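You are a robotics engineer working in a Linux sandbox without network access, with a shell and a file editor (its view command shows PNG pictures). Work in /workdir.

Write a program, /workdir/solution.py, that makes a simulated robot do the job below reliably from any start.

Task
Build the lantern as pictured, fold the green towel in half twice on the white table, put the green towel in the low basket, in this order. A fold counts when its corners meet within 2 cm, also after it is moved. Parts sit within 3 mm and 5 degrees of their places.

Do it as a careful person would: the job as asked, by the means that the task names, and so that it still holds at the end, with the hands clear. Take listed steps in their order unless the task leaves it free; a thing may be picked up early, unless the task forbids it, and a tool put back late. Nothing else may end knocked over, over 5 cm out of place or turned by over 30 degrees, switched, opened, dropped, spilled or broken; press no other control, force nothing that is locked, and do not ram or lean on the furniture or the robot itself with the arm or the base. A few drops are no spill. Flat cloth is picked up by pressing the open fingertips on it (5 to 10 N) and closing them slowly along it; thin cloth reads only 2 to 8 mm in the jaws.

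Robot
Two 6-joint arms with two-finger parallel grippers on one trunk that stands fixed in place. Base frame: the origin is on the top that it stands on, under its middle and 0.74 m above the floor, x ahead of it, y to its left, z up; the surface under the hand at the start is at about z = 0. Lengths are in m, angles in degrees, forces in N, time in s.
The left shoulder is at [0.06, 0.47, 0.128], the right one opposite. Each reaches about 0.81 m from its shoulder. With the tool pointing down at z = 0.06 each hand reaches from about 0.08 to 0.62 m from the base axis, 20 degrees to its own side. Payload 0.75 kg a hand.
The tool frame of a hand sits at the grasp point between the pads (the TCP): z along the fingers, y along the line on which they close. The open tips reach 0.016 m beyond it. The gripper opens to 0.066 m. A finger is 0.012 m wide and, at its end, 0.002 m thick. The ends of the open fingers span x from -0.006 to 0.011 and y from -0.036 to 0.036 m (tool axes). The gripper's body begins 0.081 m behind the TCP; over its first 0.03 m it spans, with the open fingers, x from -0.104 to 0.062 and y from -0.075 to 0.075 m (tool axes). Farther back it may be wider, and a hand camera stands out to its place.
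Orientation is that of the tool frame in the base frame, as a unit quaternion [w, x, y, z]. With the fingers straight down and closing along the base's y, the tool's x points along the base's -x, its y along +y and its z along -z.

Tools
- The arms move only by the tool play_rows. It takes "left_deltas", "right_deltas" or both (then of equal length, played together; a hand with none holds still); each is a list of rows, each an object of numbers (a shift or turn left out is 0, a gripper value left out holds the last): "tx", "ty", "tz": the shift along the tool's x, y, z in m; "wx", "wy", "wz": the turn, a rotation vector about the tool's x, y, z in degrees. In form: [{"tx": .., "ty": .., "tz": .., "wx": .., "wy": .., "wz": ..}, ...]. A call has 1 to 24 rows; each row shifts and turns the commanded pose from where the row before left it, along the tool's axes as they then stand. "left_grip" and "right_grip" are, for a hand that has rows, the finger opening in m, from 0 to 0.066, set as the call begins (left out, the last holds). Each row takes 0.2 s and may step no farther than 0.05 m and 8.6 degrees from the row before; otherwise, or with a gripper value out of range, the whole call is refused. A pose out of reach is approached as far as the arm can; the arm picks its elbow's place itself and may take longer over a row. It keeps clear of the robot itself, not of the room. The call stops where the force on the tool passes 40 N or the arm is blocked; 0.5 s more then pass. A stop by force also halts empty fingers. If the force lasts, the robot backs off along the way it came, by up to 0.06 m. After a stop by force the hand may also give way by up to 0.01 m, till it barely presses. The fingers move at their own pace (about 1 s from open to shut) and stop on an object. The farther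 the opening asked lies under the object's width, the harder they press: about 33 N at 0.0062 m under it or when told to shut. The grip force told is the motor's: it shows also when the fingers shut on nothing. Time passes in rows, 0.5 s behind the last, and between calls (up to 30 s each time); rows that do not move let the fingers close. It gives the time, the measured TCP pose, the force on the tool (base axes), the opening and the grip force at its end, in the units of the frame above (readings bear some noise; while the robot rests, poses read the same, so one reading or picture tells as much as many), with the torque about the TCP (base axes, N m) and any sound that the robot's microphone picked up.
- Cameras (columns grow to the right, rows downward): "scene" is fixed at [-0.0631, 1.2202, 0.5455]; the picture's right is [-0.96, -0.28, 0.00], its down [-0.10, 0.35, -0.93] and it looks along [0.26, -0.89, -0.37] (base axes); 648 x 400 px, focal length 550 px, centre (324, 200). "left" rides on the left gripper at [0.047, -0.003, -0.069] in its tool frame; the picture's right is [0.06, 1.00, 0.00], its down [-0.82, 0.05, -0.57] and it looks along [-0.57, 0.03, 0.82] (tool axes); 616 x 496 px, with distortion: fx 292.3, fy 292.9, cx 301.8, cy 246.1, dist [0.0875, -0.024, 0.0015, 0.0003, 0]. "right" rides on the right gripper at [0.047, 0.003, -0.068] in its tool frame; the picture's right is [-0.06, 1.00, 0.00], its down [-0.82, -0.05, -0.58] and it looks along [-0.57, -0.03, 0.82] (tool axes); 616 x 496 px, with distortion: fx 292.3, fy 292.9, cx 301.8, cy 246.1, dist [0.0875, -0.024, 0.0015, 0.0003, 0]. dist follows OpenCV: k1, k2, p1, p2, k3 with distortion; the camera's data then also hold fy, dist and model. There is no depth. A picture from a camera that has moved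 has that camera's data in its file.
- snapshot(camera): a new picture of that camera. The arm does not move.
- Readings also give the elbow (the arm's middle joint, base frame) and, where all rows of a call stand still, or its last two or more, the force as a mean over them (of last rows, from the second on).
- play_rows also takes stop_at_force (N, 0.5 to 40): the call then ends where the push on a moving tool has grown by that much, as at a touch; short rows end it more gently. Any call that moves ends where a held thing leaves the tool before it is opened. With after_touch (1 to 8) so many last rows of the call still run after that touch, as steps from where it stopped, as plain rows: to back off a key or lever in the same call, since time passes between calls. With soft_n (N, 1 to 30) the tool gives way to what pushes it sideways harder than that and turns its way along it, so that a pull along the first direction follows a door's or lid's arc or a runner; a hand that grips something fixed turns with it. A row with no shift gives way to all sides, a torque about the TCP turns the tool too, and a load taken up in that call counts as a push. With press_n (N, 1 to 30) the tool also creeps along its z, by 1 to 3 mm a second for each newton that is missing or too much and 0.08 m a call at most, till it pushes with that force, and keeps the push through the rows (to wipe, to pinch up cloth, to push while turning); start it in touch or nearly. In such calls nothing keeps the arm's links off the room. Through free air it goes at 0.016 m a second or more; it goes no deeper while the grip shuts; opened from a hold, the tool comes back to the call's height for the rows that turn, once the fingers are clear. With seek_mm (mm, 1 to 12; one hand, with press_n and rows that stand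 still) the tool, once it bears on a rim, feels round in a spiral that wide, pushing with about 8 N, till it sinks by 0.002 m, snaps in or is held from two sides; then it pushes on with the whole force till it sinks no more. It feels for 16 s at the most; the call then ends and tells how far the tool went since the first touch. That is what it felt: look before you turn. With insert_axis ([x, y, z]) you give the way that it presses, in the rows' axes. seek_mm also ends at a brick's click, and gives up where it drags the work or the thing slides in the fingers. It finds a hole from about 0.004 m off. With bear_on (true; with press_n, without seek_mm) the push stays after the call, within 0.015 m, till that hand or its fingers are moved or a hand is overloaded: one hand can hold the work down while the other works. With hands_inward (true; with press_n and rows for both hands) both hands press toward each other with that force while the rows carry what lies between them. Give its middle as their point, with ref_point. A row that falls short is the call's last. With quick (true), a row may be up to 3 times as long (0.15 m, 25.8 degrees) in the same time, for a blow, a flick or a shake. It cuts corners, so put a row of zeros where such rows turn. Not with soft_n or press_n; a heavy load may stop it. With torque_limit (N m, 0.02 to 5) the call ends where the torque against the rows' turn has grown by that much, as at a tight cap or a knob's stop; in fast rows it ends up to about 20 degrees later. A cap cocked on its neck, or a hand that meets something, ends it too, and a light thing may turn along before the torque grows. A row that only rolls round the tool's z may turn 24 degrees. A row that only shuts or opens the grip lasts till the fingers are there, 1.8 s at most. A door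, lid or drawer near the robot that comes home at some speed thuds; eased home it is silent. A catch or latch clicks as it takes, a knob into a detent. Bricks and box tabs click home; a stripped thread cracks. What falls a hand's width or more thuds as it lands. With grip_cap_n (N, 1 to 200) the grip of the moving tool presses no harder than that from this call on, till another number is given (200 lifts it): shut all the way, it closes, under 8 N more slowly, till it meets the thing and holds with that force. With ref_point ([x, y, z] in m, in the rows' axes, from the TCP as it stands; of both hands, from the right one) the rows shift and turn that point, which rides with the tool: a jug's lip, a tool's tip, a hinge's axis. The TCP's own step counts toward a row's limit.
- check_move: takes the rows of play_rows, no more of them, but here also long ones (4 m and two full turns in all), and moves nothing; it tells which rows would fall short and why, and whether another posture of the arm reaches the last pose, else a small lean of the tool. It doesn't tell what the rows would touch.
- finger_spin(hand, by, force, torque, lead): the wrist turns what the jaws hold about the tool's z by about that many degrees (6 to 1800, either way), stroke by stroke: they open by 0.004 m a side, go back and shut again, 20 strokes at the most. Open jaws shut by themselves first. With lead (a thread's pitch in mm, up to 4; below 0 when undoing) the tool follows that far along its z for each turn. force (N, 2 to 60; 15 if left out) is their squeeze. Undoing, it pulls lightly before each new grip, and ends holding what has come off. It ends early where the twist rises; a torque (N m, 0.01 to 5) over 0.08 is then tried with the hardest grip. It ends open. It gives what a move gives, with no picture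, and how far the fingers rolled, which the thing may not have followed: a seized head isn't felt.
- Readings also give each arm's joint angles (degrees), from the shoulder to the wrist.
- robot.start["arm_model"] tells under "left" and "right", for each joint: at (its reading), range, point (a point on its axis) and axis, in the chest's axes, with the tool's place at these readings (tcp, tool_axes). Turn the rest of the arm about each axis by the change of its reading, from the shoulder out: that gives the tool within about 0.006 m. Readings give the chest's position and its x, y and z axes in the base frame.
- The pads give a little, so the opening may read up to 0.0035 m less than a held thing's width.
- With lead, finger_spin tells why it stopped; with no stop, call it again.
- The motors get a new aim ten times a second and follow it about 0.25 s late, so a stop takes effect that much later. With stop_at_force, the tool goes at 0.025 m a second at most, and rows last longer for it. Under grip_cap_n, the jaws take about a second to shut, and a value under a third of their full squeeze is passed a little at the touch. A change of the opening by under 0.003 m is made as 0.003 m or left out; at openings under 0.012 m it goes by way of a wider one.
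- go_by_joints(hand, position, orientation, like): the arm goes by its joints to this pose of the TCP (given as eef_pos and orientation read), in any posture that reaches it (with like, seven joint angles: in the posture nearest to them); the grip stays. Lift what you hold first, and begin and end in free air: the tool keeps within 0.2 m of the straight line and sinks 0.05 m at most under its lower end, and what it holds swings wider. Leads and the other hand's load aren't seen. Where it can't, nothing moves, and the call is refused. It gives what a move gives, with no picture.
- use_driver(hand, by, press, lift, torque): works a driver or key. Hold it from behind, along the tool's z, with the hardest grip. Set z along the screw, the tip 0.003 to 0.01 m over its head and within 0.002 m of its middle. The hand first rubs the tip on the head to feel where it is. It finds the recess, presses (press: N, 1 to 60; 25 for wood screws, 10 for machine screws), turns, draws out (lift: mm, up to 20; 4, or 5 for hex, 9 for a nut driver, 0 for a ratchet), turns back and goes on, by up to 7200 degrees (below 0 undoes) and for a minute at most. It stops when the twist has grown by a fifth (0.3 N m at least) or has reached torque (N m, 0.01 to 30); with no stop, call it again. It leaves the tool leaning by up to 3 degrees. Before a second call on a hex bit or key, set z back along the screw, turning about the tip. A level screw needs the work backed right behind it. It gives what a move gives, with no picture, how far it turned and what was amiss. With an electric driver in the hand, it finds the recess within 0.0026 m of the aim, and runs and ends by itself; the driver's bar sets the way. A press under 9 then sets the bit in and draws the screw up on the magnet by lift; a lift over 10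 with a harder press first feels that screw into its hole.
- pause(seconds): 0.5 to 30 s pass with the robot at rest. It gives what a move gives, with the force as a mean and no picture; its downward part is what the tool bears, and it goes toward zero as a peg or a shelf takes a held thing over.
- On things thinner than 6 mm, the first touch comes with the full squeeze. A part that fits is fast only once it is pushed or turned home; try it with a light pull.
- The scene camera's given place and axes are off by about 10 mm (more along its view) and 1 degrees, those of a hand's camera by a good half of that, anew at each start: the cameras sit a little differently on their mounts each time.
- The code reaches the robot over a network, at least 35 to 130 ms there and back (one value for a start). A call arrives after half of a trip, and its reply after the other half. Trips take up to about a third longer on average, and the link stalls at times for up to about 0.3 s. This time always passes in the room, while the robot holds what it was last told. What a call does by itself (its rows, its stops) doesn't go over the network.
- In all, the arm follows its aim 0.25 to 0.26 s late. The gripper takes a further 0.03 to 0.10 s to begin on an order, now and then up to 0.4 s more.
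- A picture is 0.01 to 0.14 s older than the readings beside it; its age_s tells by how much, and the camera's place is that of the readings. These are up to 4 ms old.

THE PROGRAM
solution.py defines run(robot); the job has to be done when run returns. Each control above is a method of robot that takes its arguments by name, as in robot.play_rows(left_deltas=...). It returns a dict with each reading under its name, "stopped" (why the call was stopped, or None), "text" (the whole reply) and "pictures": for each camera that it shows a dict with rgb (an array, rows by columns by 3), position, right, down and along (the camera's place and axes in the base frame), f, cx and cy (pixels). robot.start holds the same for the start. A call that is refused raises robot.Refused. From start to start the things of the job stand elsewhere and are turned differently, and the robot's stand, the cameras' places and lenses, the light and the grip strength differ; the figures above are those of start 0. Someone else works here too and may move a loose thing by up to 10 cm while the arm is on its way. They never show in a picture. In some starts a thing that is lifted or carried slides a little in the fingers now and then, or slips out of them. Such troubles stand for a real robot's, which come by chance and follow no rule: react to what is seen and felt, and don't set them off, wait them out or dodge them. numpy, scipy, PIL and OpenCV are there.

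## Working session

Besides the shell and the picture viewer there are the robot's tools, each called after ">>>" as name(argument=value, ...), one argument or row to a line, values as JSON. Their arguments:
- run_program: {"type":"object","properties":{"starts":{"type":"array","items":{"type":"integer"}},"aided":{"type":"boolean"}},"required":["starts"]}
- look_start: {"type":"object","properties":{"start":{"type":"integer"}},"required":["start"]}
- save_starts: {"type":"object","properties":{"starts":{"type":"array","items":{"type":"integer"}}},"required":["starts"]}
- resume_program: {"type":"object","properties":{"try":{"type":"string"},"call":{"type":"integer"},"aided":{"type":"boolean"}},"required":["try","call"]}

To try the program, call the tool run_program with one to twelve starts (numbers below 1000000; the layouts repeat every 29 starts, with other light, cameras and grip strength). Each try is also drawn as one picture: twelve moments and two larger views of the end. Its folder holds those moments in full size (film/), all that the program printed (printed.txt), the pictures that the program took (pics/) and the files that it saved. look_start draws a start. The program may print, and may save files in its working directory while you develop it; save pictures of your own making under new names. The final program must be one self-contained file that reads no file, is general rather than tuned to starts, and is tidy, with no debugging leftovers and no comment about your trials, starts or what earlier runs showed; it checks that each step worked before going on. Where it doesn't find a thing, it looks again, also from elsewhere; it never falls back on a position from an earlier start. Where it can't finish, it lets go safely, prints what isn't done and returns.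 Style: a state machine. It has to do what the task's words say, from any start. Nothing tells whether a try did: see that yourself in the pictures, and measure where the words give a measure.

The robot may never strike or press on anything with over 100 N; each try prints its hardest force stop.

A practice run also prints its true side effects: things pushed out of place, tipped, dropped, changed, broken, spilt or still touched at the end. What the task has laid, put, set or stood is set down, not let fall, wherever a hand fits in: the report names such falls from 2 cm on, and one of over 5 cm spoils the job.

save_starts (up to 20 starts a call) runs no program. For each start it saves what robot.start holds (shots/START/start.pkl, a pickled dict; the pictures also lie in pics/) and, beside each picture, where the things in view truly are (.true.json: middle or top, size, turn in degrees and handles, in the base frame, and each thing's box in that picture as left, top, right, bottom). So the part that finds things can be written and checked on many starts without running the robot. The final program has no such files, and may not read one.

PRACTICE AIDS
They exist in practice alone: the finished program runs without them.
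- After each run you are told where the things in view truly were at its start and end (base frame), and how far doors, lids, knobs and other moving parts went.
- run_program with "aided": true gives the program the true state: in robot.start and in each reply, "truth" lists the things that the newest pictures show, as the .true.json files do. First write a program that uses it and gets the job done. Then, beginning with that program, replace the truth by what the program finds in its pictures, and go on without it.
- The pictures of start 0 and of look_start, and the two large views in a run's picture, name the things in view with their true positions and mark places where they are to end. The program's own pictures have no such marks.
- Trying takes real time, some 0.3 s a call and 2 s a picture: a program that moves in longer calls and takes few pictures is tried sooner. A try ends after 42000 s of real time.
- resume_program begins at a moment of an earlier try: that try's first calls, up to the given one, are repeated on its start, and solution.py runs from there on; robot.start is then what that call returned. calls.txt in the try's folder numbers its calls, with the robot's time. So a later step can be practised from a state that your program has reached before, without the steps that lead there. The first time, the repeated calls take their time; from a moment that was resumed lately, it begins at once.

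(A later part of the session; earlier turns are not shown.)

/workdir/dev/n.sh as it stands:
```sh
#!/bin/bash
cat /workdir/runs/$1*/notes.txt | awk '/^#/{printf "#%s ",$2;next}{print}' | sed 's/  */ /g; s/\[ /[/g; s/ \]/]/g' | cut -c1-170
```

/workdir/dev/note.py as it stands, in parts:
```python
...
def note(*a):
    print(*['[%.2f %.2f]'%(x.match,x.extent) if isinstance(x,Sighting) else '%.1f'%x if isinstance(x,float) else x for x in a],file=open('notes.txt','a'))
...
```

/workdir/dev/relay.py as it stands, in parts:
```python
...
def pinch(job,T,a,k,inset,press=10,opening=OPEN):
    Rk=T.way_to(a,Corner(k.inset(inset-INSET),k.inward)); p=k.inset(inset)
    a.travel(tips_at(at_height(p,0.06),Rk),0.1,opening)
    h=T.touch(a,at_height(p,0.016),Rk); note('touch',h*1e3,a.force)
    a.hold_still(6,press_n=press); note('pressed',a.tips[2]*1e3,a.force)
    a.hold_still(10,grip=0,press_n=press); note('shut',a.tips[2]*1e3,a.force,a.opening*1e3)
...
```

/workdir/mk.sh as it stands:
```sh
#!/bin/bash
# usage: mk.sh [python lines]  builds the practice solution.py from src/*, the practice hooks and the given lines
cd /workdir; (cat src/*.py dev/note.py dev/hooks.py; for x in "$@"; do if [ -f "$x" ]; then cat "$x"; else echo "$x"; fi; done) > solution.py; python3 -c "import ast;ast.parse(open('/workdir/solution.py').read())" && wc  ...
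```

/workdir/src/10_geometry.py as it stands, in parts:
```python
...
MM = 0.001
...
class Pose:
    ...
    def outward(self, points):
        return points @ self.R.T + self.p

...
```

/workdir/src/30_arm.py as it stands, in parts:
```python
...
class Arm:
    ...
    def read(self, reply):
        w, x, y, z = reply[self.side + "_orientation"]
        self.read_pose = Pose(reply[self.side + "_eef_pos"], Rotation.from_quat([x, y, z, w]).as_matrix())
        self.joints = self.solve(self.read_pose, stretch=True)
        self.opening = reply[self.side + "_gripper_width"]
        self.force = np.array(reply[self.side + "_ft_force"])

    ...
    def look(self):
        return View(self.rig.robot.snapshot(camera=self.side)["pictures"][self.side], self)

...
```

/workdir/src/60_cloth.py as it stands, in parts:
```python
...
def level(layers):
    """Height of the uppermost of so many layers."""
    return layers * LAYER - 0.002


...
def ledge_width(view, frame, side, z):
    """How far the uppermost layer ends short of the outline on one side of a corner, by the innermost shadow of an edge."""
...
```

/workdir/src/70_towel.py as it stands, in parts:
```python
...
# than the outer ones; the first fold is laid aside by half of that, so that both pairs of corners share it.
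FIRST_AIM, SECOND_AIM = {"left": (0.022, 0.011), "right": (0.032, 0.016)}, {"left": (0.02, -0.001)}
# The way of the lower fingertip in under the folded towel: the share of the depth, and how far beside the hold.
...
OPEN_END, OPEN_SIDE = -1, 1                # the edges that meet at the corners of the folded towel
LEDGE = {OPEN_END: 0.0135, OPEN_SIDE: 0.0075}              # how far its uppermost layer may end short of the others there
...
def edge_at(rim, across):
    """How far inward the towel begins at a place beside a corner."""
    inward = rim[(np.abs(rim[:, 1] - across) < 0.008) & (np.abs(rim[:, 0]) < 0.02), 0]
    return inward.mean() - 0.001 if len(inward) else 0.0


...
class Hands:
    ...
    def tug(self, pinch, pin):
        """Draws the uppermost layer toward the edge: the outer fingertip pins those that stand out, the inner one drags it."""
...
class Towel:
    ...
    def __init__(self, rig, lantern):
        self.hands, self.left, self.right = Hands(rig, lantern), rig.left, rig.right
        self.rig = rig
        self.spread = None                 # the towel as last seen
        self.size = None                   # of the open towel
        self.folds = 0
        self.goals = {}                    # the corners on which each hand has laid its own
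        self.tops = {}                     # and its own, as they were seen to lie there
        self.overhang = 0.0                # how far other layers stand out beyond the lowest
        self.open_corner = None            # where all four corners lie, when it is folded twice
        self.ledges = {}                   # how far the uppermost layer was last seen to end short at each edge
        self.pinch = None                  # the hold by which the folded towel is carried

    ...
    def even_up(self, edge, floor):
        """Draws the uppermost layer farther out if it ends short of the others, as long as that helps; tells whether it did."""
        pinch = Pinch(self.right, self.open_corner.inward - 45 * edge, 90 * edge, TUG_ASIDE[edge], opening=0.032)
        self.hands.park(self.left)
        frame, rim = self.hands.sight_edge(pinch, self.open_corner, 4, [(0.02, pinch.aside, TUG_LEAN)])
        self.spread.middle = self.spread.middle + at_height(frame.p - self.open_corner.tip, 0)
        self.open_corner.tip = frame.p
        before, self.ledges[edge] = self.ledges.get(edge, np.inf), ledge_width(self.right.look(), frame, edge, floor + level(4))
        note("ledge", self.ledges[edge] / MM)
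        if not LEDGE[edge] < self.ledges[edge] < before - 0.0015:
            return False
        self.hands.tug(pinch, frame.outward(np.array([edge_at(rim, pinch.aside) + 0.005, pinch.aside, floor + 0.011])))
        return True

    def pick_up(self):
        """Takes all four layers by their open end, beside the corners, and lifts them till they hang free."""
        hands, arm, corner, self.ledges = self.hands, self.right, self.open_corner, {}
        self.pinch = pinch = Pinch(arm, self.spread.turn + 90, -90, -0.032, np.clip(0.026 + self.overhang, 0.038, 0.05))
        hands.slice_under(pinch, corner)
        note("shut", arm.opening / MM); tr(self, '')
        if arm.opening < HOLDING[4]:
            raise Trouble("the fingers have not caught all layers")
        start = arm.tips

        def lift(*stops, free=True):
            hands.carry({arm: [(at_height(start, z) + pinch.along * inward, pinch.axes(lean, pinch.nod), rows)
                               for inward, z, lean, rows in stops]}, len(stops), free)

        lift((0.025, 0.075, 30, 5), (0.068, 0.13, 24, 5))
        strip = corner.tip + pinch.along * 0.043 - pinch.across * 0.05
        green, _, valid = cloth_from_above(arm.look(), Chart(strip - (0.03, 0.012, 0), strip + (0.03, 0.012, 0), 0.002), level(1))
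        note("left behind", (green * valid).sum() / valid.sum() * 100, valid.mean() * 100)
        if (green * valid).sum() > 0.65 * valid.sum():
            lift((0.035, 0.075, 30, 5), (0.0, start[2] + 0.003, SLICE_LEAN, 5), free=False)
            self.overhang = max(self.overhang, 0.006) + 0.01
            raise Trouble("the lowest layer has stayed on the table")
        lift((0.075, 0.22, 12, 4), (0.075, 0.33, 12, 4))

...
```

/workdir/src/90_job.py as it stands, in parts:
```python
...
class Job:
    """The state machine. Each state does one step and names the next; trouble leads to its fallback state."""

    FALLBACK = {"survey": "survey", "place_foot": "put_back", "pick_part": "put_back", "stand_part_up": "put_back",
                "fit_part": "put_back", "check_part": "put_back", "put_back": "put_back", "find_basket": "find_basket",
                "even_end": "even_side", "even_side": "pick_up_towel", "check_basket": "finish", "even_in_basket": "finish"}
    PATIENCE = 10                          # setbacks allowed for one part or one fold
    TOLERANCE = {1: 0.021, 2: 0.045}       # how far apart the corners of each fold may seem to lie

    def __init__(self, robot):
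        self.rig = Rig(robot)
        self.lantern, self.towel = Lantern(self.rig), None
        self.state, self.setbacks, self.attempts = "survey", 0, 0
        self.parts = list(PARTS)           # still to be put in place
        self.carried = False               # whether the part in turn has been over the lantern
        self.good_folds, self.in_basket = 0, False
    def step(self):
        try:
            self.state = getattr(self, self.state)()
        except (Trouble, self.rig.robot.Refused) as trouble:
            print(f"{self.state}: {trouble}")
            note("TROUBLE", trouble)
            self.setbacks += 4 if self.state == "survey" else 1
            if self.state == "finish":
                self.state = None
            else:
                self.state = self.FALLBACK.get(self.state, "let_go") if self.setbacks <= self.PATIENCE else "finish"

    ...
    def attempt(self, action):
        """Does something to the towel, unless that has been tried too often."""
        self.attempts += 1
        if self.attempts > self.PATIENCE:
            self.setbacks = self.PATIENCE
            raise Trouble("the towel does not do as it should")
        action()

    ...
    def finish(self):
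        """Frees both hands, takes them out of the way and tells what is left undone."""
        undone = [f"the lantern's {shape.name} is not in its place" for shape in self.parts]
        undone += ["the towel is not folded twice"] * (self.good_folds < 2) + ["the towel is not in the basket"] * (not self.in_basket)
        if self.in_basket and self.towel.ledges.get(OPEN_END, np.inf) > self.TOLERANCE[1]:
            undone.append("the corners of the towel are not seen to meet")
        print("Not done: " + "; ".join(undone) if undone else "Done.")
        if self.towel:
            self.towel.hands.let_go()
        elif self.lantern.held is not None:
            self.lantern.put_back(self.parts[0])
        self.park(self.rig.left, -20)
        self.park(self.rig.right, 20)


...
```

```bash
cd /workdir && sed -n 258,340p src/70_towel.py
```

```text
        arm, lean = pinch.arm, rise_angle(layers, pinch.opening)
        scooping = [(pinch.depth, pinch.aside, rise_angle(layers, 0))] if layers > 1 else []
        frame, rim = self.sight_edge(pinch, corner, layers, [(0.01, pinch.aside, lean)] + scooping)
        edge, R = frame.outward(np.array([edge_at(rim, pinch.aside), pinch.aside, 0])), pinch.axes(lean, pinch.nod)
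        middle = edge + pinch.along * (pinch.depth - pinch.opening / 2)
        touch = self.touch(arm, middle + UP * layers * 0.002, R, pinch.opening)
        give = 0.007 * length((middle - arm.shoulder)[:2])             # the arm is the softer the farther it reaches
        arm.move(tips_at(at_height(middle, touch - give), R), step=0.002, free=False)
        pinch.depth, pinch.aside = (arm.tips - edge) @ pinch.along + pinch.opening / 2, frame.inward(arm.tips)[1]
        note("pinch", arm.side, "nod", pinch.nod, "off", frame.inward(edge)[0] / MM, "touch", touch / MM, "a", pinch.depth / MM, "side", pinch.aside / MM, arm.force)

    def narrow(self, arm, opening, pose, step):
        """Sets the grip on the way to a pose; loose cloth between the fingers comes and goes, so that is no slip."""
        for attempt in range(3):
            try:
                return arm.play(arm.line(pose, step=step) + [None] * (1 if opening else 3), opening, free=False)
            except Slip:
                continue

    def scoop(self, pinch):
        """Shuts the fingers on two layers in stages. The inner one pins them, the outer one scoops along the table."""
        pin = pinch.arm.target.outward(TIPS) + pinch.gape(pinch.opening, rise_angle(2, pinch.opening))
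        for opening, lift in ((0.037, 0), (0.026, 0), (0.014, 0), (0, 0.002)):
            lean = rise_angle(2, opening)
            self.narrow(pinch.arm, opening, pinch.pose(pin + UP * lift - pinch.gape(opening or 0.006, lean), lean), 0.007)

    def slice_under(self, pinch, corner):
        """Draws the outer fingertip along the edge and in under all four layers; then the inner one comes down on them."""
        arm, way = pinch.arm, [(share * pinch.depth, pinch.aside - beside) for share, beside in SLICE]
        frame, rim = self.sight_edge(pinch, corner, 4, [(x + 0.02, y, SLICE_LEAN) for x, y in way])
        places = [frame.outward(np.array([x + edge_at(rim, y), y, 0])) for x, y in way]

        def outer_tip_at(place, opening=pinch.opening):
            return pinch.pose(place + pinch.gape(opening, SLICE_LEAN), SLICE_LEAN)

        start = outer_tip_at(places[0])
        if self.basket.clearance(start.outward(hand_hull(pinch.opening))) < 0.005:
            raise Trouble("the basket is in the hand's way")
        arm.play(arm.line(start.shifted(UP * 0.025)), pinch.opening)
        table = UP * (self.touch(arm, start.outward(TIPS), start.R) - start.outward(TIPS)[2] - 0.001)
        note("pinch", arm.side, "depth", pinch.depth / MM, "edge", np.array([edge_at(rim, y) for x, y in way]) / MM, "nod", pinch.nod, "touch", table[2] / MM + 1)
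        arm.move(*(outer_tip_at(place + table) for place in places), step=0.005, free=False)
        for opening in (0.035, 0.02, 0):
            self.narrow(arm, opening, outer_tip_at(places[-1] + table, opening or 0.012), 0.005)

    def tug(self, pinch, pin):
        """Draws the uppermost layer toward the edge: the outer fingertip pins those that stand out, the inner one drags it."""
        arm, narrower = pinch.arm, pinch.opening - TUG_STROKE
        start = pinch.pose(pin + pinch.gape(pinch.opening, TUG_LEAN), TUG_LEAN)
        if self.basket.overstep(pin[None]) < 0 < self.basket.overstep(start.outward(hand_hull(pinch.opening))):
            raise Trouble("the basket is in the hand's way")
        arm.play(arm.line(start.shifted(UP * 0.035)), pinch.opening)
        self.touch(arm, start.outward(TIPS), start.R)
        note("tips", (arm.target.p - start.p + pin) / MM, arm.force, "room", self.basket.overstep(start.outward(hand_hull(pinch.opening))) / MM)
        self.narrow(arm, narrower, arm.target.shifted(-pinch.gape(TUG_STROKE, TUG_LEAN)), 0.007)
        self.narrow(arm, narrower, arm.target.shifted(UP * 0.04 - pinch.along * 0.014), 0.005)

    def carry(self, stops, summit, free=False):
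        """Moves the hands together through their stops; after so many of these there is no way back."""
        self.paths = {arm: [arm.aim] + track(arm, stops[arm]) for arm in stops}
        self.summit = sum(stop[2] for stop in next(iter(stops.values()))[:summit])
        note("room", *[min(self.room(a, a.true_pose(q), 0.005) for q in p[len(p) // 2:]) / MM for a, p in self.paths.items()])
        self.rig.play({arm: path[1:] for arm, path in self.paths.items()}, {}, free=free)
        note("carried", *[(arm.tips - stops[arm][-1][0]) / MM for arm in stops], *[arm.opening / MM for arm in stops])
        self.paths = {}

    def release(self, *arms, opening=0.04, away=UP * 0.05):
        self.rig.play({arm: [None] * 4 for arm in arms}, {arm: opening for arm in arms}, free=False)
        self.rig.play({arm: track(arm, [(arm.target.outward(TIPS) + away, arm.target.R, 5)]) for arm in arms}, {})

    def let_go(self):
        """Ends a carry that was cut short, at its nearer end, and opens the hands there."""
        paths, self.paths = self.paths, {}
        if any(EMPTY < arm.opening < 0.03 for arm in paths):
            row = int(np.mean([np.abs(np.array(path) - arm.joints).sum(1).argmin() for arm, path in paths.items()]))
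            self.rig.play({arm: path[row:] if row > self.summit else path[row:0:-1] for arm, path in paths.items()}, {}, free=False)
        for arm in (self.left, self.right):
            if EMPTY < arm.opening < 0.03 and arm.tips[2] > 0.1:
                arm.play(track(arm, [(at_height(arm.tips, 0.09), arm.target.R, 12)]), free=False)
            if arm.opening < 0.03 or arm.tips[2] < 0.03:
                self.release(arm, opening=max(0.04, arm.opening), away=-arm.target.R[:, 2] * 0.06)
```

```bash
cd /workdir && cat dev/hooks.py dev/note.py dev/tb.py dev/meas.py; grep -n "def ledge_width" -A32 src/60_cloth.py
```

```text
import io
class Counted:
    def __init__(s,r,n): s.r=r; s.n=n; s.start=r.start; s.Refused=r.Refused
    def __getattr__(s,k):
        f=getattr(s.r,k)
        def g(**kw):
            s.n+=1; out=f(**kw)
            if out.get('stopped'): note('STOPPED',s.n,out['stopped'])
            return out
        return g
class Pick(pickle.Pickler):
    def persistent_id(s,o):
        if isinstance(o,Counted): return ('robot',)
        if isinstance(o,Shape): return ('shape',o.name)
        if isinstance(o,View): return ('none',)
        if isinstance(o,type) and globals().get(o.__name__) is o: return ('class',o.__name__)
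class Unpick(pickle.Unpickler):
    def persistent_load(s,p):
        return {'robot':lambda:s.robot,'shape':lambda:globals()[p[1].upper()],'none':lambda:None,'class':lambda:globals()[p[1]]}[p[0]]()
LAST=[]; BAIL=2; MEND=False; RESUME=None; UNTIL=None; PATCH=lambda job:None
def tr(job,tag):
    if not job.rig.robot.start.get('truth'): return
    r=job.rig.robot.r.snapshot(camera='scene'); job.rig.robot.n+=1
    t=[x for x in r.get('truth') or [] if x['name']=='green towel']
    if not t: return
    t=t[0]; c=np.array(t['own_corners']); LAST[:]=[c]; f=lambda c:' '.join('%d,%d,%d'%tuple(np.round(p*1e3)) for p in c)
    note('TRUTH',f(c),'| rel',' '.join('%d,%d'%tuple(np.round((p-c[2])[:2]*1e3)) for p in c[[0,1,3]]),'| out',f(np.array(t['corners'])),'top %d open %.2f'%(t['top_z']*1e3,t['lies_open']))
def tints(job,run):
    import glob
    fs=sorted(glob.glob('/workdir/runs/%s*/v0*.pkl'%run))[:30]; ds=[pickle.load(open(f,'rb')) for f in fs]
    for a in (job.rig.left,job.rig.right):
        vs=[View(d['pic'],a) for d in [d for d in ds if d['side']==a.side][:10]]; a.tint=np.median([v.white/v.white[1] for v in vs],axis=0)
def run(robot):
    if RESUME:
        import glob
        u=Unpick(open(glob.glob('/workdir/runs/%s*/ck%03d.pkl'%RESUME)[0],'rb')); u.robot=robot=Counted(robot,RESUME[1]); job=u.load()
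    else:
        robot=Counted(robot,0); job=Job(robot)
    job.attempts=getattr(job,'attempts',0); job.good_folds=getattr(job,'good_folds',job.towel.folds if job.towel else 0); job.in_basket=False; PATCH(job); t0=time.time()
    while job.state and job.state!=UNTIL:
        Pick(open('ck%03d.pkl'%robot.n,'wb')).dump(job); note('==',job.state,'call',robot.n,'real',int(time.time()-t0))
        st=job.state; job.step()
        if job.towel and (job.setbacks>=BAIL or job.state=='open_fold' and not MEND) or job.setbacks>=BAIL+3: break
        if st in ('open_flap','slide_towel','fold_once','fold_twice','pick_up_towel','lay_in_basket','let_go','open_fold','even_end','even_side','even_in_basket') : tr(job,st)
    Pick(open('ck%03d.pkl'%robot.n,'wb')).dump(job); note('== end',job.state,'call',robot.n,'real',int(time.time()-t0))
def resume_from(table):
    global RESUME
    RESUME=table[START]
R76={130:('076_start130',351),131:('076_start131',298),132:('076_start132',313),133:('076_start133',326),134:('076_start134',380),136:('076_start136',431),137:('076_start137',323)}
Lantern.tilt=np.eye(3); Lantern.part_lost=False; Lantern.stood_at=None

import time, pickle, os
np.set_printoptions(precision=1,suppress=True,linewidth=200)
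START=int(os.getcwd().split('start')[-1]) if 'start' in os.getcwd() else -1
LOG=[]
def note(*a):
    print(*['[%.2f %.2f]'%(x.match,x.extent) if isinstance(x,Sighting) else '%.1f'%x if isinstance(x,float) else x for x in a],file=open('notes.txt','a'))
_look=Arm.look
def look(self):
    r=self.rig.robot.snapshot(camera=self.side); p=r['pictures'][self.side]
    LOG.append(dict(side=self.side,pic=p,joints=self.joints,opening=self.opening,errors=self.errors.copy(),mount=(self.mount.p,self.mount.R),truth=r.get('truth')))
    pickle.dump(LOG[-1],open('v%03d.pkl'%(len(LOG)-1),'wb')); note('#',len(LOG)-1)
    return View(p,self)
Arm.look=look
# corner offsets from the second fold on
import sys,glob,re,numpy as np
for d in sorted(sum([glob.glob('/workdir/runs/%s*'%a) for a in sys.argv[1:]],[])):
    out=[]; tag=''; st=''; last=None; two=False
    for l in list(open(d+'/notes.txt'))+['== end']:
        l=re.sub(' +',' ',l).replace('[ ','[').replace(' ]',']').strip()
        if l.startswith('=='):
            if last is not None and st!='pick_up_towel' and np.ptp(last[:,:2],axis=0).max()<80:
                c=last; e=c-c[0]; e=np.c_[-e[:,0],-e[:,1]] if c[0,1]<-300 else np.c_[-e[:,1],e[:,0]]
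                if not (st.startswith('even') and 'F' not in tag): out.append('%s%s p%d,%d,%d l%d,%d,%d M%d'%({'fold_twice':'F2','slide_towel':'sl','lay_in_basket':'\n      BASKET'}.get(st,'SIDE' if st=='even_side' else 'tug' if st.startswith('even') else st),tag,*e[1:,0],*e[1:,1],max(np.linalg.norm((a-b)[:2]) for a in c for b in c)))
                else: out.append(tag.replace('L','S') if st=='even_side' else tag)
            elif '!' in tag or st=='pick_up_towel': out.append(st[:4]+tag)
            st=l.split()[1]; last=None; tag=''
        elif l.startswith('TRUTH'): last=np.array([list(map(int,p.split(','))) for p in l.split()[1:5]])
        elif l.startswith('ledge'): tag+=' L%.0f'%float(l.split()[1])
        elif l.startswith('shut') and st in('pick_up_towel',): tag+=' w'+l.split()[1]
        elif l.startswith('tips'): f=re.findall(r'\[(.*?)\]',l); tag+=' F%.0f'%float(f[1].split()[2])+(' r%.0f'%-float(l.split()[-1]) if st=='even_in_basket' else '')
        elif l.startswith('TROUBLE'): tag+=' !'+l[8:50]
    print(d[-3:],' |'.join(out))
import sys,numpy as np,ast
for l in sys.stdin:
    if not l.strip(): continue
    n,c=l.split(None,1); c=np.array(ast.literal_eval(c))*1e3
    d=lambda k:max(np.linalg.norm((a-b)[:k]) for a in c for b in c)
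    e=c-c[0]
    print(n,'xy %.1f  3d %.1f  from mean xy %.1f'%(d(2),d(3),np.linalg.norm((c-c.mean(0))[:,:2],axis=1).max()),'p',-e[1:,0].round(),'l',-e[1:,1].round(),'z',c[:,2])
76:def ledge_width(view, frame, side, z):
77-    """How far the uppermost layer ends short of the outline on one side of a corner, by the innermost shadow of an edge."""
78-    chart = Chart(frame.p - 0.09, frame.p + 0.09, MM)
79-    green, bright, _ = cloth_from_above(view, chart, z)
80-    inward, beside, shadows = np.arange(-0.008, 0.045, MM), np.arange(0.012, 0.06, MM), []
81-    for skew in range(-12, 13, 3):
82-        lines = frame.outward(direction(0) * inward[:, None, None] + direction(skew + 90 * side) * beside[:, None])
83-        greens, brights = (chart.lookup(image, lines).mean(1) for image in (green, bright))
84-        shadows.append((brights[5:] - brights[1:-4]) * (greens[:-5] > 0.8))
85-    shadow = np.max(shadows, axis=0)
86-    edges = [i for i in np.flatnonzero(shadow > max(0.2, 0.55 * shadow.max())) if shadow[i] == shadow[max(i - 4, 0):i + 5].max()]
87-    return inward[3 + edges[-1]] if edges else 0.0
88-
89-
90-class Spread:
91-    """The towel's outline in some views, and the four-sided figure that it fills or would fill if it lay open."""
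92-
93-    def __init__(self, views, z):
94-        self.chart = chart = Chart((0.0, -0.62), (0.72, 0.62), 0.002)
95-        seen, green = np.zeros((2, *chart.shape))
96-        for view in views:
97-            cloth, _, valid = cloth_from_above(view, chart, z)
98-            weight = valid * (view.camera.p[2] / np.sum((chart.points() - view.camera.p) ** 2, axis=2)) ** 2
99-            seen, green = seen + weight, green + weight * cloth
100-        mask = cv2.morphologyEx(np.uint8(green > 0.5 * seen), cv2.MORPH_OPEN, disc(2))
101-        _, labels, stats, _ = cv2.connectedComponentsWithStats(mask)
102-        areas = np.r_[0, stats[1:, cv2.CC_STAT_AREA]] * chart.step ** 2
103-        self.mask, self.area, self.z = np.uint8(labels == areas.argmax()), areas.max(), z
104-        cells = max(cv2.findContours(self.mask, cv2.RETR_EXTERNAL, cv2.CHAIN_APPROX_NONE)[0], key=len)[:, 0, ::-1]
105-        self.rim = chart.place(cells)
106-        self.unseen = self.rim[cv2.erode(np.uint8(seen > 0), disc(3))[tuple(cells.T)] == 0]
107-
108-    def measure(self):
```

```bash
cd /workdir && rm -rf bak_src_21 && cp -r src bak_src_21 && python3 - <<'E'
import re
p='src/70_towel.py'; s=open(p).read()
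def rep(a,b):
    global s
    assert s.count(a)==1,a
    s=s.replace(a,b)
rep('{"left": (0.02, -0.001)}','{"left": (0.024, -0.001)}')
rep('np.clip(0.026 + self.overhang, 0.038, 0.05)','np.clip(0.04 + self.overhang, 0.038, 0.05)')
rep('''        before, self.ledges[edge] = self.ledges.get(edge, np.inf), ledge_width(self.right.look(), frame, edge, floor + level(4))
        note("ledge", self.ledges[edge] / MM)
        if not LEDGE[edge] < self.ledges[edge] < before - 0.0015:
            return False
        self.hands.tug(pinch, frame.outward(np.array([edge_at(rim, pinch.aside) + 0.005, pinch.aside, floor + 0.011])))
''','''        ledge = ledge_width(self.right.look(), frame, edge, floor + level(4))
        note("ledge", ledge / MM)
        self.ledges.setdefault(edge, []).append(ledge)
        in_vain = np.sum(np.diff(self.ledges[edge]) > -0.0015)
        if ledge < LEDGE[edge] or in_vain > (1 if ledge > 0.018 else 0):
            return False
        inward = edge_at(rim, pinch.aside) + max(0.005, ledge - 0.02)
        self.hands.tug(pinch, frame.outward(np.array([inward, pinch.aside, floor + 0.011])))
''')
rep('# how far the uppermost layer was last seen to end short at each edge','# how far the uppermost layer has been seen to end short at each edge')
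rep('self.overhang = max(self.overhang, 0.006) + 0.01','self.overhang = max(self.overhang, 0.0) + 0.005')
open(p,'w').write(s)
p='src/90_job.py'; s=open(p).read()
rep('self.towel.ledges.get(OPEN_END, np.inf)','self.towel.ledges.get(OPEN_END, [np.inf])[-1]')
rep('''    PATIENCE = 10                          # setbacks allowed for one part or one fold
''','''    SETBACKS, ATTEMPTS = 16, 10            # allowed for one part or one fold; and how often the towel is handled for a fold
''')
rep('self.setbacks <= self.PATIENCE','self.setbacks <= self.SETBACKS')
rep('''        if self.attempts > self.PATIENCE:
            self.setbacks = self.PATIENCE
''','''        if self.attempts > self.ATTEMPTS:
            self.setbacks = self.SETBACKS
''')
rep('4 if self.state == "survey" else 1','6 if self.state == "survey" else 1')
open(p,'w').write(s)
E
grep -n PATIENCE src/*.py; grep -h -E "TROUBLE" runs/175_start326/notes.txt runs/175_start299/notes.txt | sort | uniq -c; cat src/50_lantern.py | wc; grep -n "def pick" -A75 src/50_lantern.py
```

```text
      2 TROUBLE a finger has come down on the glass
      1 TROUBLE the cup has been moved
     13 TROUBLE the fingers have missed the band
      1 TROUBLE the foot has been moved
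      1 TROUBLE the right hand does not see the lantern's parts
      1 TROUBLE the tealight does not sit in its place
    495    3410   28803
256:    def pick(self, shape):
257-        arm, part = self.arm, Pose(self.places[shape], self.tilt)
258-        level, askew = part.p[2] if part.p[2] > 0.01 else 0.0, part.tilt() > 1
259-        self.tries += 1
260-        if is_lying(part):
261-            yaw, self.lean, part = self.way_to_lying(shape, part)
262-            over = UP * (shape.radius + 0.015)
263-        else:
264-            yaw, self.lean = self.best_way(shape, part, range(-20, 36, 5), pitch=22.5 if shape is BAND else 10)
265-            over = part.R[:, 2] * (shape.height - GRIP[shape][1] + 0.004)
266-        back = -direction(yaw) * (0.005 if shape is BAND else 0.0)       # the band is nudged into the jaws
267-        least = 0.42 if shape is BAND else 0.55                          # its inside mirrors the table
268-        lookout = self.gripping(shape, part.shifted(over), yaw, self.lean) * Pose([0.012, 0, -0.045])
269-        arm.travel(lookout, CLEAR_HEIGHT, self.opening_for(shape))
270-        for slack in (0.012, 0.003):
271-            found = sight(arm.look(), shape, part, self.standing(but=shape), slack, lean=4 if askew else 0.3, least=least)
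272-            if not found:
273-                self.look_for(shape)
274-                raise Trouble(f"the {shape.name} has been moved")
275-            ray = found.pose.p - found.view.camera.p
276-            place = found.pose.p + ray * (np.clip(found.pose.p[2], level - 0.002, level + 0.004) - found.pose.p[2]) / ray[2]
277-            part = Pose(place, tipped(found.pose.R[:, 2] * [1, 1, not is_lying(part)]) if askew else part.R)
278-            hover = self.gripping(shape, part.shifted(over + back), yaw, self.lean)
279-            note("pick", shape.name, yaw, self.lean, place / MM, found)
280-            for attempt in range(6):
281-                miss = (hover.outward(TIPS) - arm.tips) @ about_z(yaw)
282-                if length(miss) < 0.002 and abs(miss[1]) < max(0.0005, (self.opening_for(shape) - GRIP[shape][2]) / 5):
283-                    break
284-                arm.play(arm.ease_down(hover, 0.005))
285-                if slack > 0.01:
286-                    break
287-        self.places[shape], self.tilt = place, part.R
288-        self.stood_at = self.stood_at if level else place
289-        grip = self.gripping(shape, part, yaw, self.lean)
290-        arm.move(grip.shifted(back), grip.shifted(-1.4 * back), step=0.003, free=False)
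291-        for attempt in range(3):
292-            high = arm.tips[2] - grip.outward(TIPS)[2]
293-            if abs(high) < 0.001:
294-                break
295-            if high > 0.005:
296-                raise Trouble(f"a finger has come down on the {shape.name}")
297-            arm.move(arm.target.shifted(-UP * high), step=0.001, free=False)
298-        if shape is BAND:
299-            place = self.places[BAND] = at_height(arm.tips + direction(yaw) * GRIP[BAND][0], place[2])
300-        arm.hold_still(5, grip=BAND_SQUEEZE if shape is BAND else 0)
301-        self.held, self.taken_at, self.width = arm.pose.inverse() * Pose(place, part.R), arm.target, arm.opening
302-        note("gripped", arm.opening / MM, (arm.pose.p - arm.target.p) / MM, arm.force)
303-        if abs(arm.opening - GRIP[shape][2]) > (0.0008 if shape is BAND else 0.005):
304-            raise Trouble(f"the fingers have missed the {shape.name}")
305-        arm.move(arm.target.shifted(unit(over) * 0.04), step=0.01)
306-        self.measure_held(shape, arm.look(), 0.005, 4 if askew else 1.5)
307-
308-    def is_holding(self):
309-        least = BAND_SQUEEZE + 0.0006 if self.width > BAND_SQUEEZE + 0.0015 else max(0.03, self.width - 0.003)
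310-        return self.held is not None and least < self.arm.opening < self.width + 0.002
311-
312-    def measure_held(self, shape, view, slack=0.004, lean=1.5):
313-        found = sight(view, shape, view.tool * self.held, self.standing(but=shape), slack, lean, least=0.45)
314-        if not found or not self.is_holding():
315-            raise Trouble(f"the {shape.name} is not held as it should be")
316-        self.held = view.tool.inverse() * found.pose
317-        note("held", self.held.p / MM, found.pose.R[:2, 2] * 57.3, found, self.arm.opening / MM)
318-
319-    def measure_seat(self, shape, view, slack):
320-        """The lantern's axis at table level, from the outlines of the foot and the glass; None if neither shows."""
321-        in_hand = {shape: view.tool * self.held}
322-        seen = self.find_foot(view, slack, in_hand)
323-        found = [self.places[FOOT]] if seen else []
324-        foot, things = self.places[FOOT], {**self.standing(), **in_hand}
325-        glass = GLASS in self.fitted and sight(view, GLASS, things.pop(GLASS), things, least=0.6)
326-        if glass and glass.extent > 0.2:
327-            ray = glass.pose.outward(UP * GLASS.height) - view.camera.p
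328-            rim = view.camera.p + ray * (foot[2] + SEAT[GLASS] + GLASS.height - view.camera.p[2]) / ray[2]
329-            note("glass", rim / MM, glass)
330-            if length((rim - foot)[:2]) < 0.004:
331-                found.append(at_height(rim, foot[2]))
```

```bash
cd /workdir && for s in 326 299; do echo == $s; grep -n -E "pick band|gripped|missed the band" runs/175_start$s/notes.txt | awk '/pick band/{p=$0;next} {if(p)print p; p=""; print}' | grep -A2 "pick band" | cut -c1-150 | sed 's/  */ /g'; done; grep -n -E "BAND" src/40_parts.py src/50_lantern.py | head -30; cat runs/175_start*/notes.txt | grep -c "missed the band"
```

```text
== 326
142:pick band -18.0 -10 [445.5 314.9 -0.1] [0.82 0.80]
143:gripped 63.9 [-0.4 0.3 -0.6] [-2.8 1.7 1.6]
144:TROUBLE the fingers have missed the band
150:pick band -31.5 -10 [454.2 312.1 -0. ] [0.84 0.83]
151:gripped 63.0 [-0.6 -0.8 -0.3] [-5.4 3.2 0.6]
152:TROUBLE the fingers have missed the band
158:pick band -22.5 -10 [466.6 303.2 -0.5] [0.81 0.80]
159:gripped 63.9 [0.8 0.4 0.5] [-4.3 1.9 0. ]
160:TROUBLE the fingers have missed the band
166:pick band -13.5 -10 [476.2 300.6 -0.1] [0.77 0.77]
167:gripped 63.9 [1.4 0.1 0.3] [0. 0.9 2.4]
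168:TROUBLE the fingers have missed the band
174:pick band -27.0 -10 [486.4 298.4 -0.2] [0.82 0.81]
175:gripped 63.0 [ 0.2 -0.7 0.3] [-5.8 3.4 0.6]
176:TROUBLE the fingers have missed the band
182:pick band -18.0 -10 [500.2 291.4 -0.4] [0.79 0.79]
183:gripped 64.0 [0.9 0.2 0.5] [-4. -0.5 3.1]
184:TROUBLE the fingers have missed the band
190:pick band -31.5 -10 [509.9 288.9 -0.4] [0.77 0.77]
191:gripped 63.9 [ 0.9 -0.2 0.3] [-2.6 2. 1.2]
192:TROUBLE the fingers have missed the band
198:pick band -22.5 -10 [519.4 283.2 -0.3] [0.79 0.79]
199:gripped 63.3 [0.6 0.7 0.7] [-4.7 2.1 1.1]
200:TROUBLE the fingers have missed the band
206:pick band -13.5 -10 [533.5 278.6 -0.3] [0.77 0.77]
207:gripped 65.0 [-0.1 -0.7 0.3] [-1.6 0.2 5. ]
229:gripped 61.2 [ 0.4 -0.1 0. ] [-0.1 -1.3 6.5]
== 299
131:pick band -49.5 -10 [281.4 330.1 -0.7] [0.79 0.79]
132:gripped 64.0 [-1.4 -1.4 -0.2] [-0.9 0.7 1.2]
133:TROUBLE the fingers have missed the band
139:pick band -40.5 -10 [286.2 321.4 -0.4] [0.78 0.78]
140:gripped 63.0 [-0.5 -1.7 0.9] [-3. 2.1 -0.9]
141:TROUBLE the fingers have missed the band
147:pick band -31.5 -10 [298.4 309.5 -0.6] [0.73 0.72]
148:gripped 63.8 [ 1.1 -0.2 -0.3] [-2.5 2.1 -0.4]
149:TROUBLE the fingers have missed the band
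155:pick band -45.0 -10 [307.7 304.5 -0.9] [0.79 0.79]
156:gripped 63.8 [-0.7 -1.3 0.4] [-3.4 2.6 0.9]
157:TROUBLE the fingers have missed the band
163:pick band -36.0 -10 [314. 295.8 -0.8] [0.73 0.73]
164:gripped 62.6 [-1.1 -1.6 0.4] [-3.1 2. 1.6]
165:TROUBLE the fingers have missed the band
171:pick band -27.0 -10 [325.9 285.2 -0.7] [0.72 0.69]
172:gripped 65.0 [ 0.8 -0.3 0.2] [-4.6 2.4 0.4]
194:gripped 62.2 [ 0.3 0.1 -0.6] [ 0.3 -0.8 5.4]
src/40_parts.py:50:BAND = Shape("band", BROWN, [(35, 0), (35, 16)], [(35, 0), (35, 16), (-31.7, 0), (-31.7, 16)], [(31.7, 0)])
src/40_parts.py:53:PARTS = (FOOT, CUP, TEALIGHT, GLASS, BAND, CROWN)
src/50_lantern.py:5:SEAT = {FOOT: 0.0, CUP: 0.024, TEALIGHT: 0.0287, GLASS: 0.024, BAND: 0.024, CROWN: 0.088}    # above the table
src/50_lantern.py:6:MOUTH = {FOOT: 0.0, CUP: 0.030, TEALIGHT: 0.038, GLASS: 0.030, BAND: 0.094, CROWN: 0.094}   # where it enters
src/50_lantern.py:10:        GLASS: (0.0, 0.050, 0.062), BAND: (0.019, 0.003, 0.065), CROWN: (0.0, 0.008, 0.064)}
src/50_lantern.py:11:BAND_SQUEEZE = 0.0626                                      # a harder grip would shoot it out of the jaws
src/50_lantern.py:149:                    awkward = 0.7 * abs(lean + 10) if shape is BAND else (0.5 if lean < 0 else 0.2) * abs(lean)
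src/50_lantern.py:155:        bearing, widest = self.arm.bearing(part.p), 160 if shape is BAND else 130
src/50_lantern.py:264:            yaw, self.lean = self.best_way(shape, part, range(-20, 36, 5), pitch=22.5 if shape is BAND else 10)
src/50_lantern.py:266:        back = -direction(yaw) * (0.005 if shape is BAND else 0.0)       # the band is nudged into the jaws
src/50_lantern.py:267:        least = 0.42 if shape is BAND else 0.55                          # its inside mirrors the table
src/50_lantern.py:298:        if shape is BAND:
src/50_lantern.py:299:            place = self.places[BAND] = at_height(arm.tips + direction(yaw) * GRIP[BAND][0], place[2])
src/50_lantern.py:300:        arm.hold_still(5, grip=BAND_SQUEEZE if shape is BAND else 0)
src/50_lantern.py:303:        if abs(arm.opening - GRIP[shape][2]) > (0.0008 if shape is BAND else 0.005):
src/50_lantern.py:309:        least = BAND_SQUEEZE + 0.0006 if self.width > BAND_SQUEEZE + 0.0015 else max(0.03, self.width - 0.003)
src/50_lantern.py:349:            if arm.opening > self.opening_for(shape) - (0.0005 if shape is BAND else 0.003):
src/50_lantern.py:354:        if shape is BAND:
src/50_lantern.py:455:        band, glass = (np.median([sample(view.light, view.project(foot + spokes * radius + UP * (SEAT[BAND] + z)))[:, 0] for z in heights])
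src/50_lantern.py:456:                       for radius, heights in ((BAND.radius, (0.012, 0.014)), (GLASS.radius, (0.024, 0.03))))
src/50_lantern.py:466:                back, height = (0.11, 0.09) if shape is BAND else (0.05, 0.15)
src/50_lantern.py:471:            elif shape is BAND:
src/50_lantern.py:476:            if shape is BAND:
16
```

```bash
cd /workdir && grep -n "def best_way" -A42 src/50_lantern.py; grep -n "def opening_for" -A22 src/50_lantern.py; for r in runs/16[0-9]* runs/17[0-5]*; do n=$(grep -c "missed the band" $r/printed.txt 2>/dev/null); [ "${n:-0}" -gt 0 ] && echo -n "$(basename $r):$n "; done
```

```text
153:    def best_way(self, shape, part, leans, headroom=0.06, pitch=10):
154-        """The best of yaws that lie `pitch` apart; each new try turns them on, so that the fingers meet other spots."""
155-        bearing, widest = self.arm.bearing(part.p), 160 if shape is BAND else 130
156-        turns = wrapped(np.arange(0, 360, pitch) + 0.4 * pitch * self.tries - bearing)
157-        ways = self.rated_ways(shape, part, bearing + turns[np.abs(turns) < widest], leans, headroom)
158-        if not ways:
159-            raise Trouble(f"the {shape.name} is out of reach")
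160-        return max(ways)[1:]
161-
162-    def way_to_lying(self, shape, part):
163-        """The end of a lying part that is to be its foot, and the yaw and lean that let the hand stand it up."""
164-        ways = []
165-        for end in (part, Pose(part.outward(UP * shape.height), tipped(-part.R[:, 2]))):
166-            for side, lean in np.ndindex(2, 4):
167-                yaw, lean = heading(end.R[:, 2]) + 180 * side, (40 + 5 * lean) * (1 - 2 * side)
168-                if self.rated_ways(shape, Pose(self.stood_at), self.arm.bearing(self.stood_at) + np.arange(-120, 121, 20), [lean]):
169-                    remote = length(end.p - self.stood_at) / 0.008         # a thing topples away from where it stood
170-                    ways += [(merit - remote, *way, end) for merit, *way in self.rated_ways(shape, end, [yaw], [lean])]
171-        if not ways:
172-            raise Trouble(f"the {shape.name} lies out of reach")
173-        return max(ways, key=lambda way: way[0])[1:]
174-
175-    def find_foot(self, view, slack, in_hand=None):
176-        """Sights the foot under the parts that sit on it; a large slack searches the table round about."""
177-        def others(foot):
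178-            things = {**self.standing(), **self.stack(foot), **(in_hand or {})}
179-            return {shape: pose for shape, pose in things.items() if shape is not FOOT}
180-
181-        place = self.places[FOOT]
182-        if slack > 0.02:
183-            place = search_table(view, FOOT, Pose(place), others(place), slack).p
184-        found = sight(view, FOOT, Pose(place), others(place), min(slack, 0.012), least=0.75)
185-        if found and found.extent > 0.2 and abs(found.pose.p[2]) < 0.006:
186-            self.places[FOOT], self.foot_lost = found.pose.p, False
187-            note("foot", found.pose.p / MM, found)
188-            return True
189-        return False
190-
191-    def find_loose(self, view, shape):
192-        """Searches the table round the part's last place, away from the other parts."""
193-        others = self.standing(but=shape)
194-        found = sight(view, shape, search_table(view, shape, Pose(self.places[shape]), {}, 0.12), others, 0.006, least=0.55)
195-        if not found or found.extent < 0.5 or abs(found.pose.p[2]) > shape.doubt or not colour_fits(found):
131:    def opening_for(self, shape):
132-        return min(OPEN, GRIP[shape][2] + 0.012)
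133-
134-    def rated_ways(self, shape, part, yaws, leans, headroom=0.06):
135-        """The yaws and leans at which the hand can take a part that has this pose, rated by their ease and the room round it."""
136-        posts = [(*pose.p[:2], other.radius, pose.p[2] + other.height) for other, pose in self.standing(but=shape).items()
137-                 if length((pose.p - part.p)[:2]) > 0.015]
138-        base = self.arm.shoulder[:2]
139-        posts = np.array(posts + [(*base, 0.11, 0.012), (*base, 0.06, 0.2), (0, 0, 0.05, 0.5)])
140-        hull, bearing = hand_hull(self.opening_for(shape)), self.arm.bearing(part.p)
141-        ways = []
142-        for lean in leans:
143-            for yaw in yaws:
144-                pose = self.gripping(shape, part, yaw, lean)
145-                joints = [self.arm.joints_for(p, margin=5) for p in (pose, pose.shifted(UP * headroom))]
146-                if all(q is not None and q[2] > 36 for q in joints):
147-                    points = pose.outward(hull)
148-                    room = min(clearance(points, posts), 0.02) + min(self.ground.chart.lookup(self.ground.room, points).min(), 0.01)
149-                    awkward = 0.7 * abs(lean + 10) if shape is BAND else (0.5 if lean < 0 else 0.2) * abs(lean)
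150-                    ways.append((room / MM - awkward - 0.04 * abs(wrapped(yaw - bearing)), yaw, lean))
151-        return ways
152-
153-    def best_way(self, shape, part, leans, headroom=0.06, pitch=10):
165_start302:1 165_start305:1 166_start312:2 166_start315:1 166_start318:1 166_start323:1 167_start326:2 167_start327:3 167_start331:1 167_start332:2 175_start299:5 175_start326:8 175_start331:1 175_start332:2 
```

```bash
cd /workdir && ./mk.sh BAIL=13 && df -h . | tail -1 && du -sh runs
```

```text
2349 solution.py
/dev/vda        252G   25G   57G  31% /
24G	runs
```

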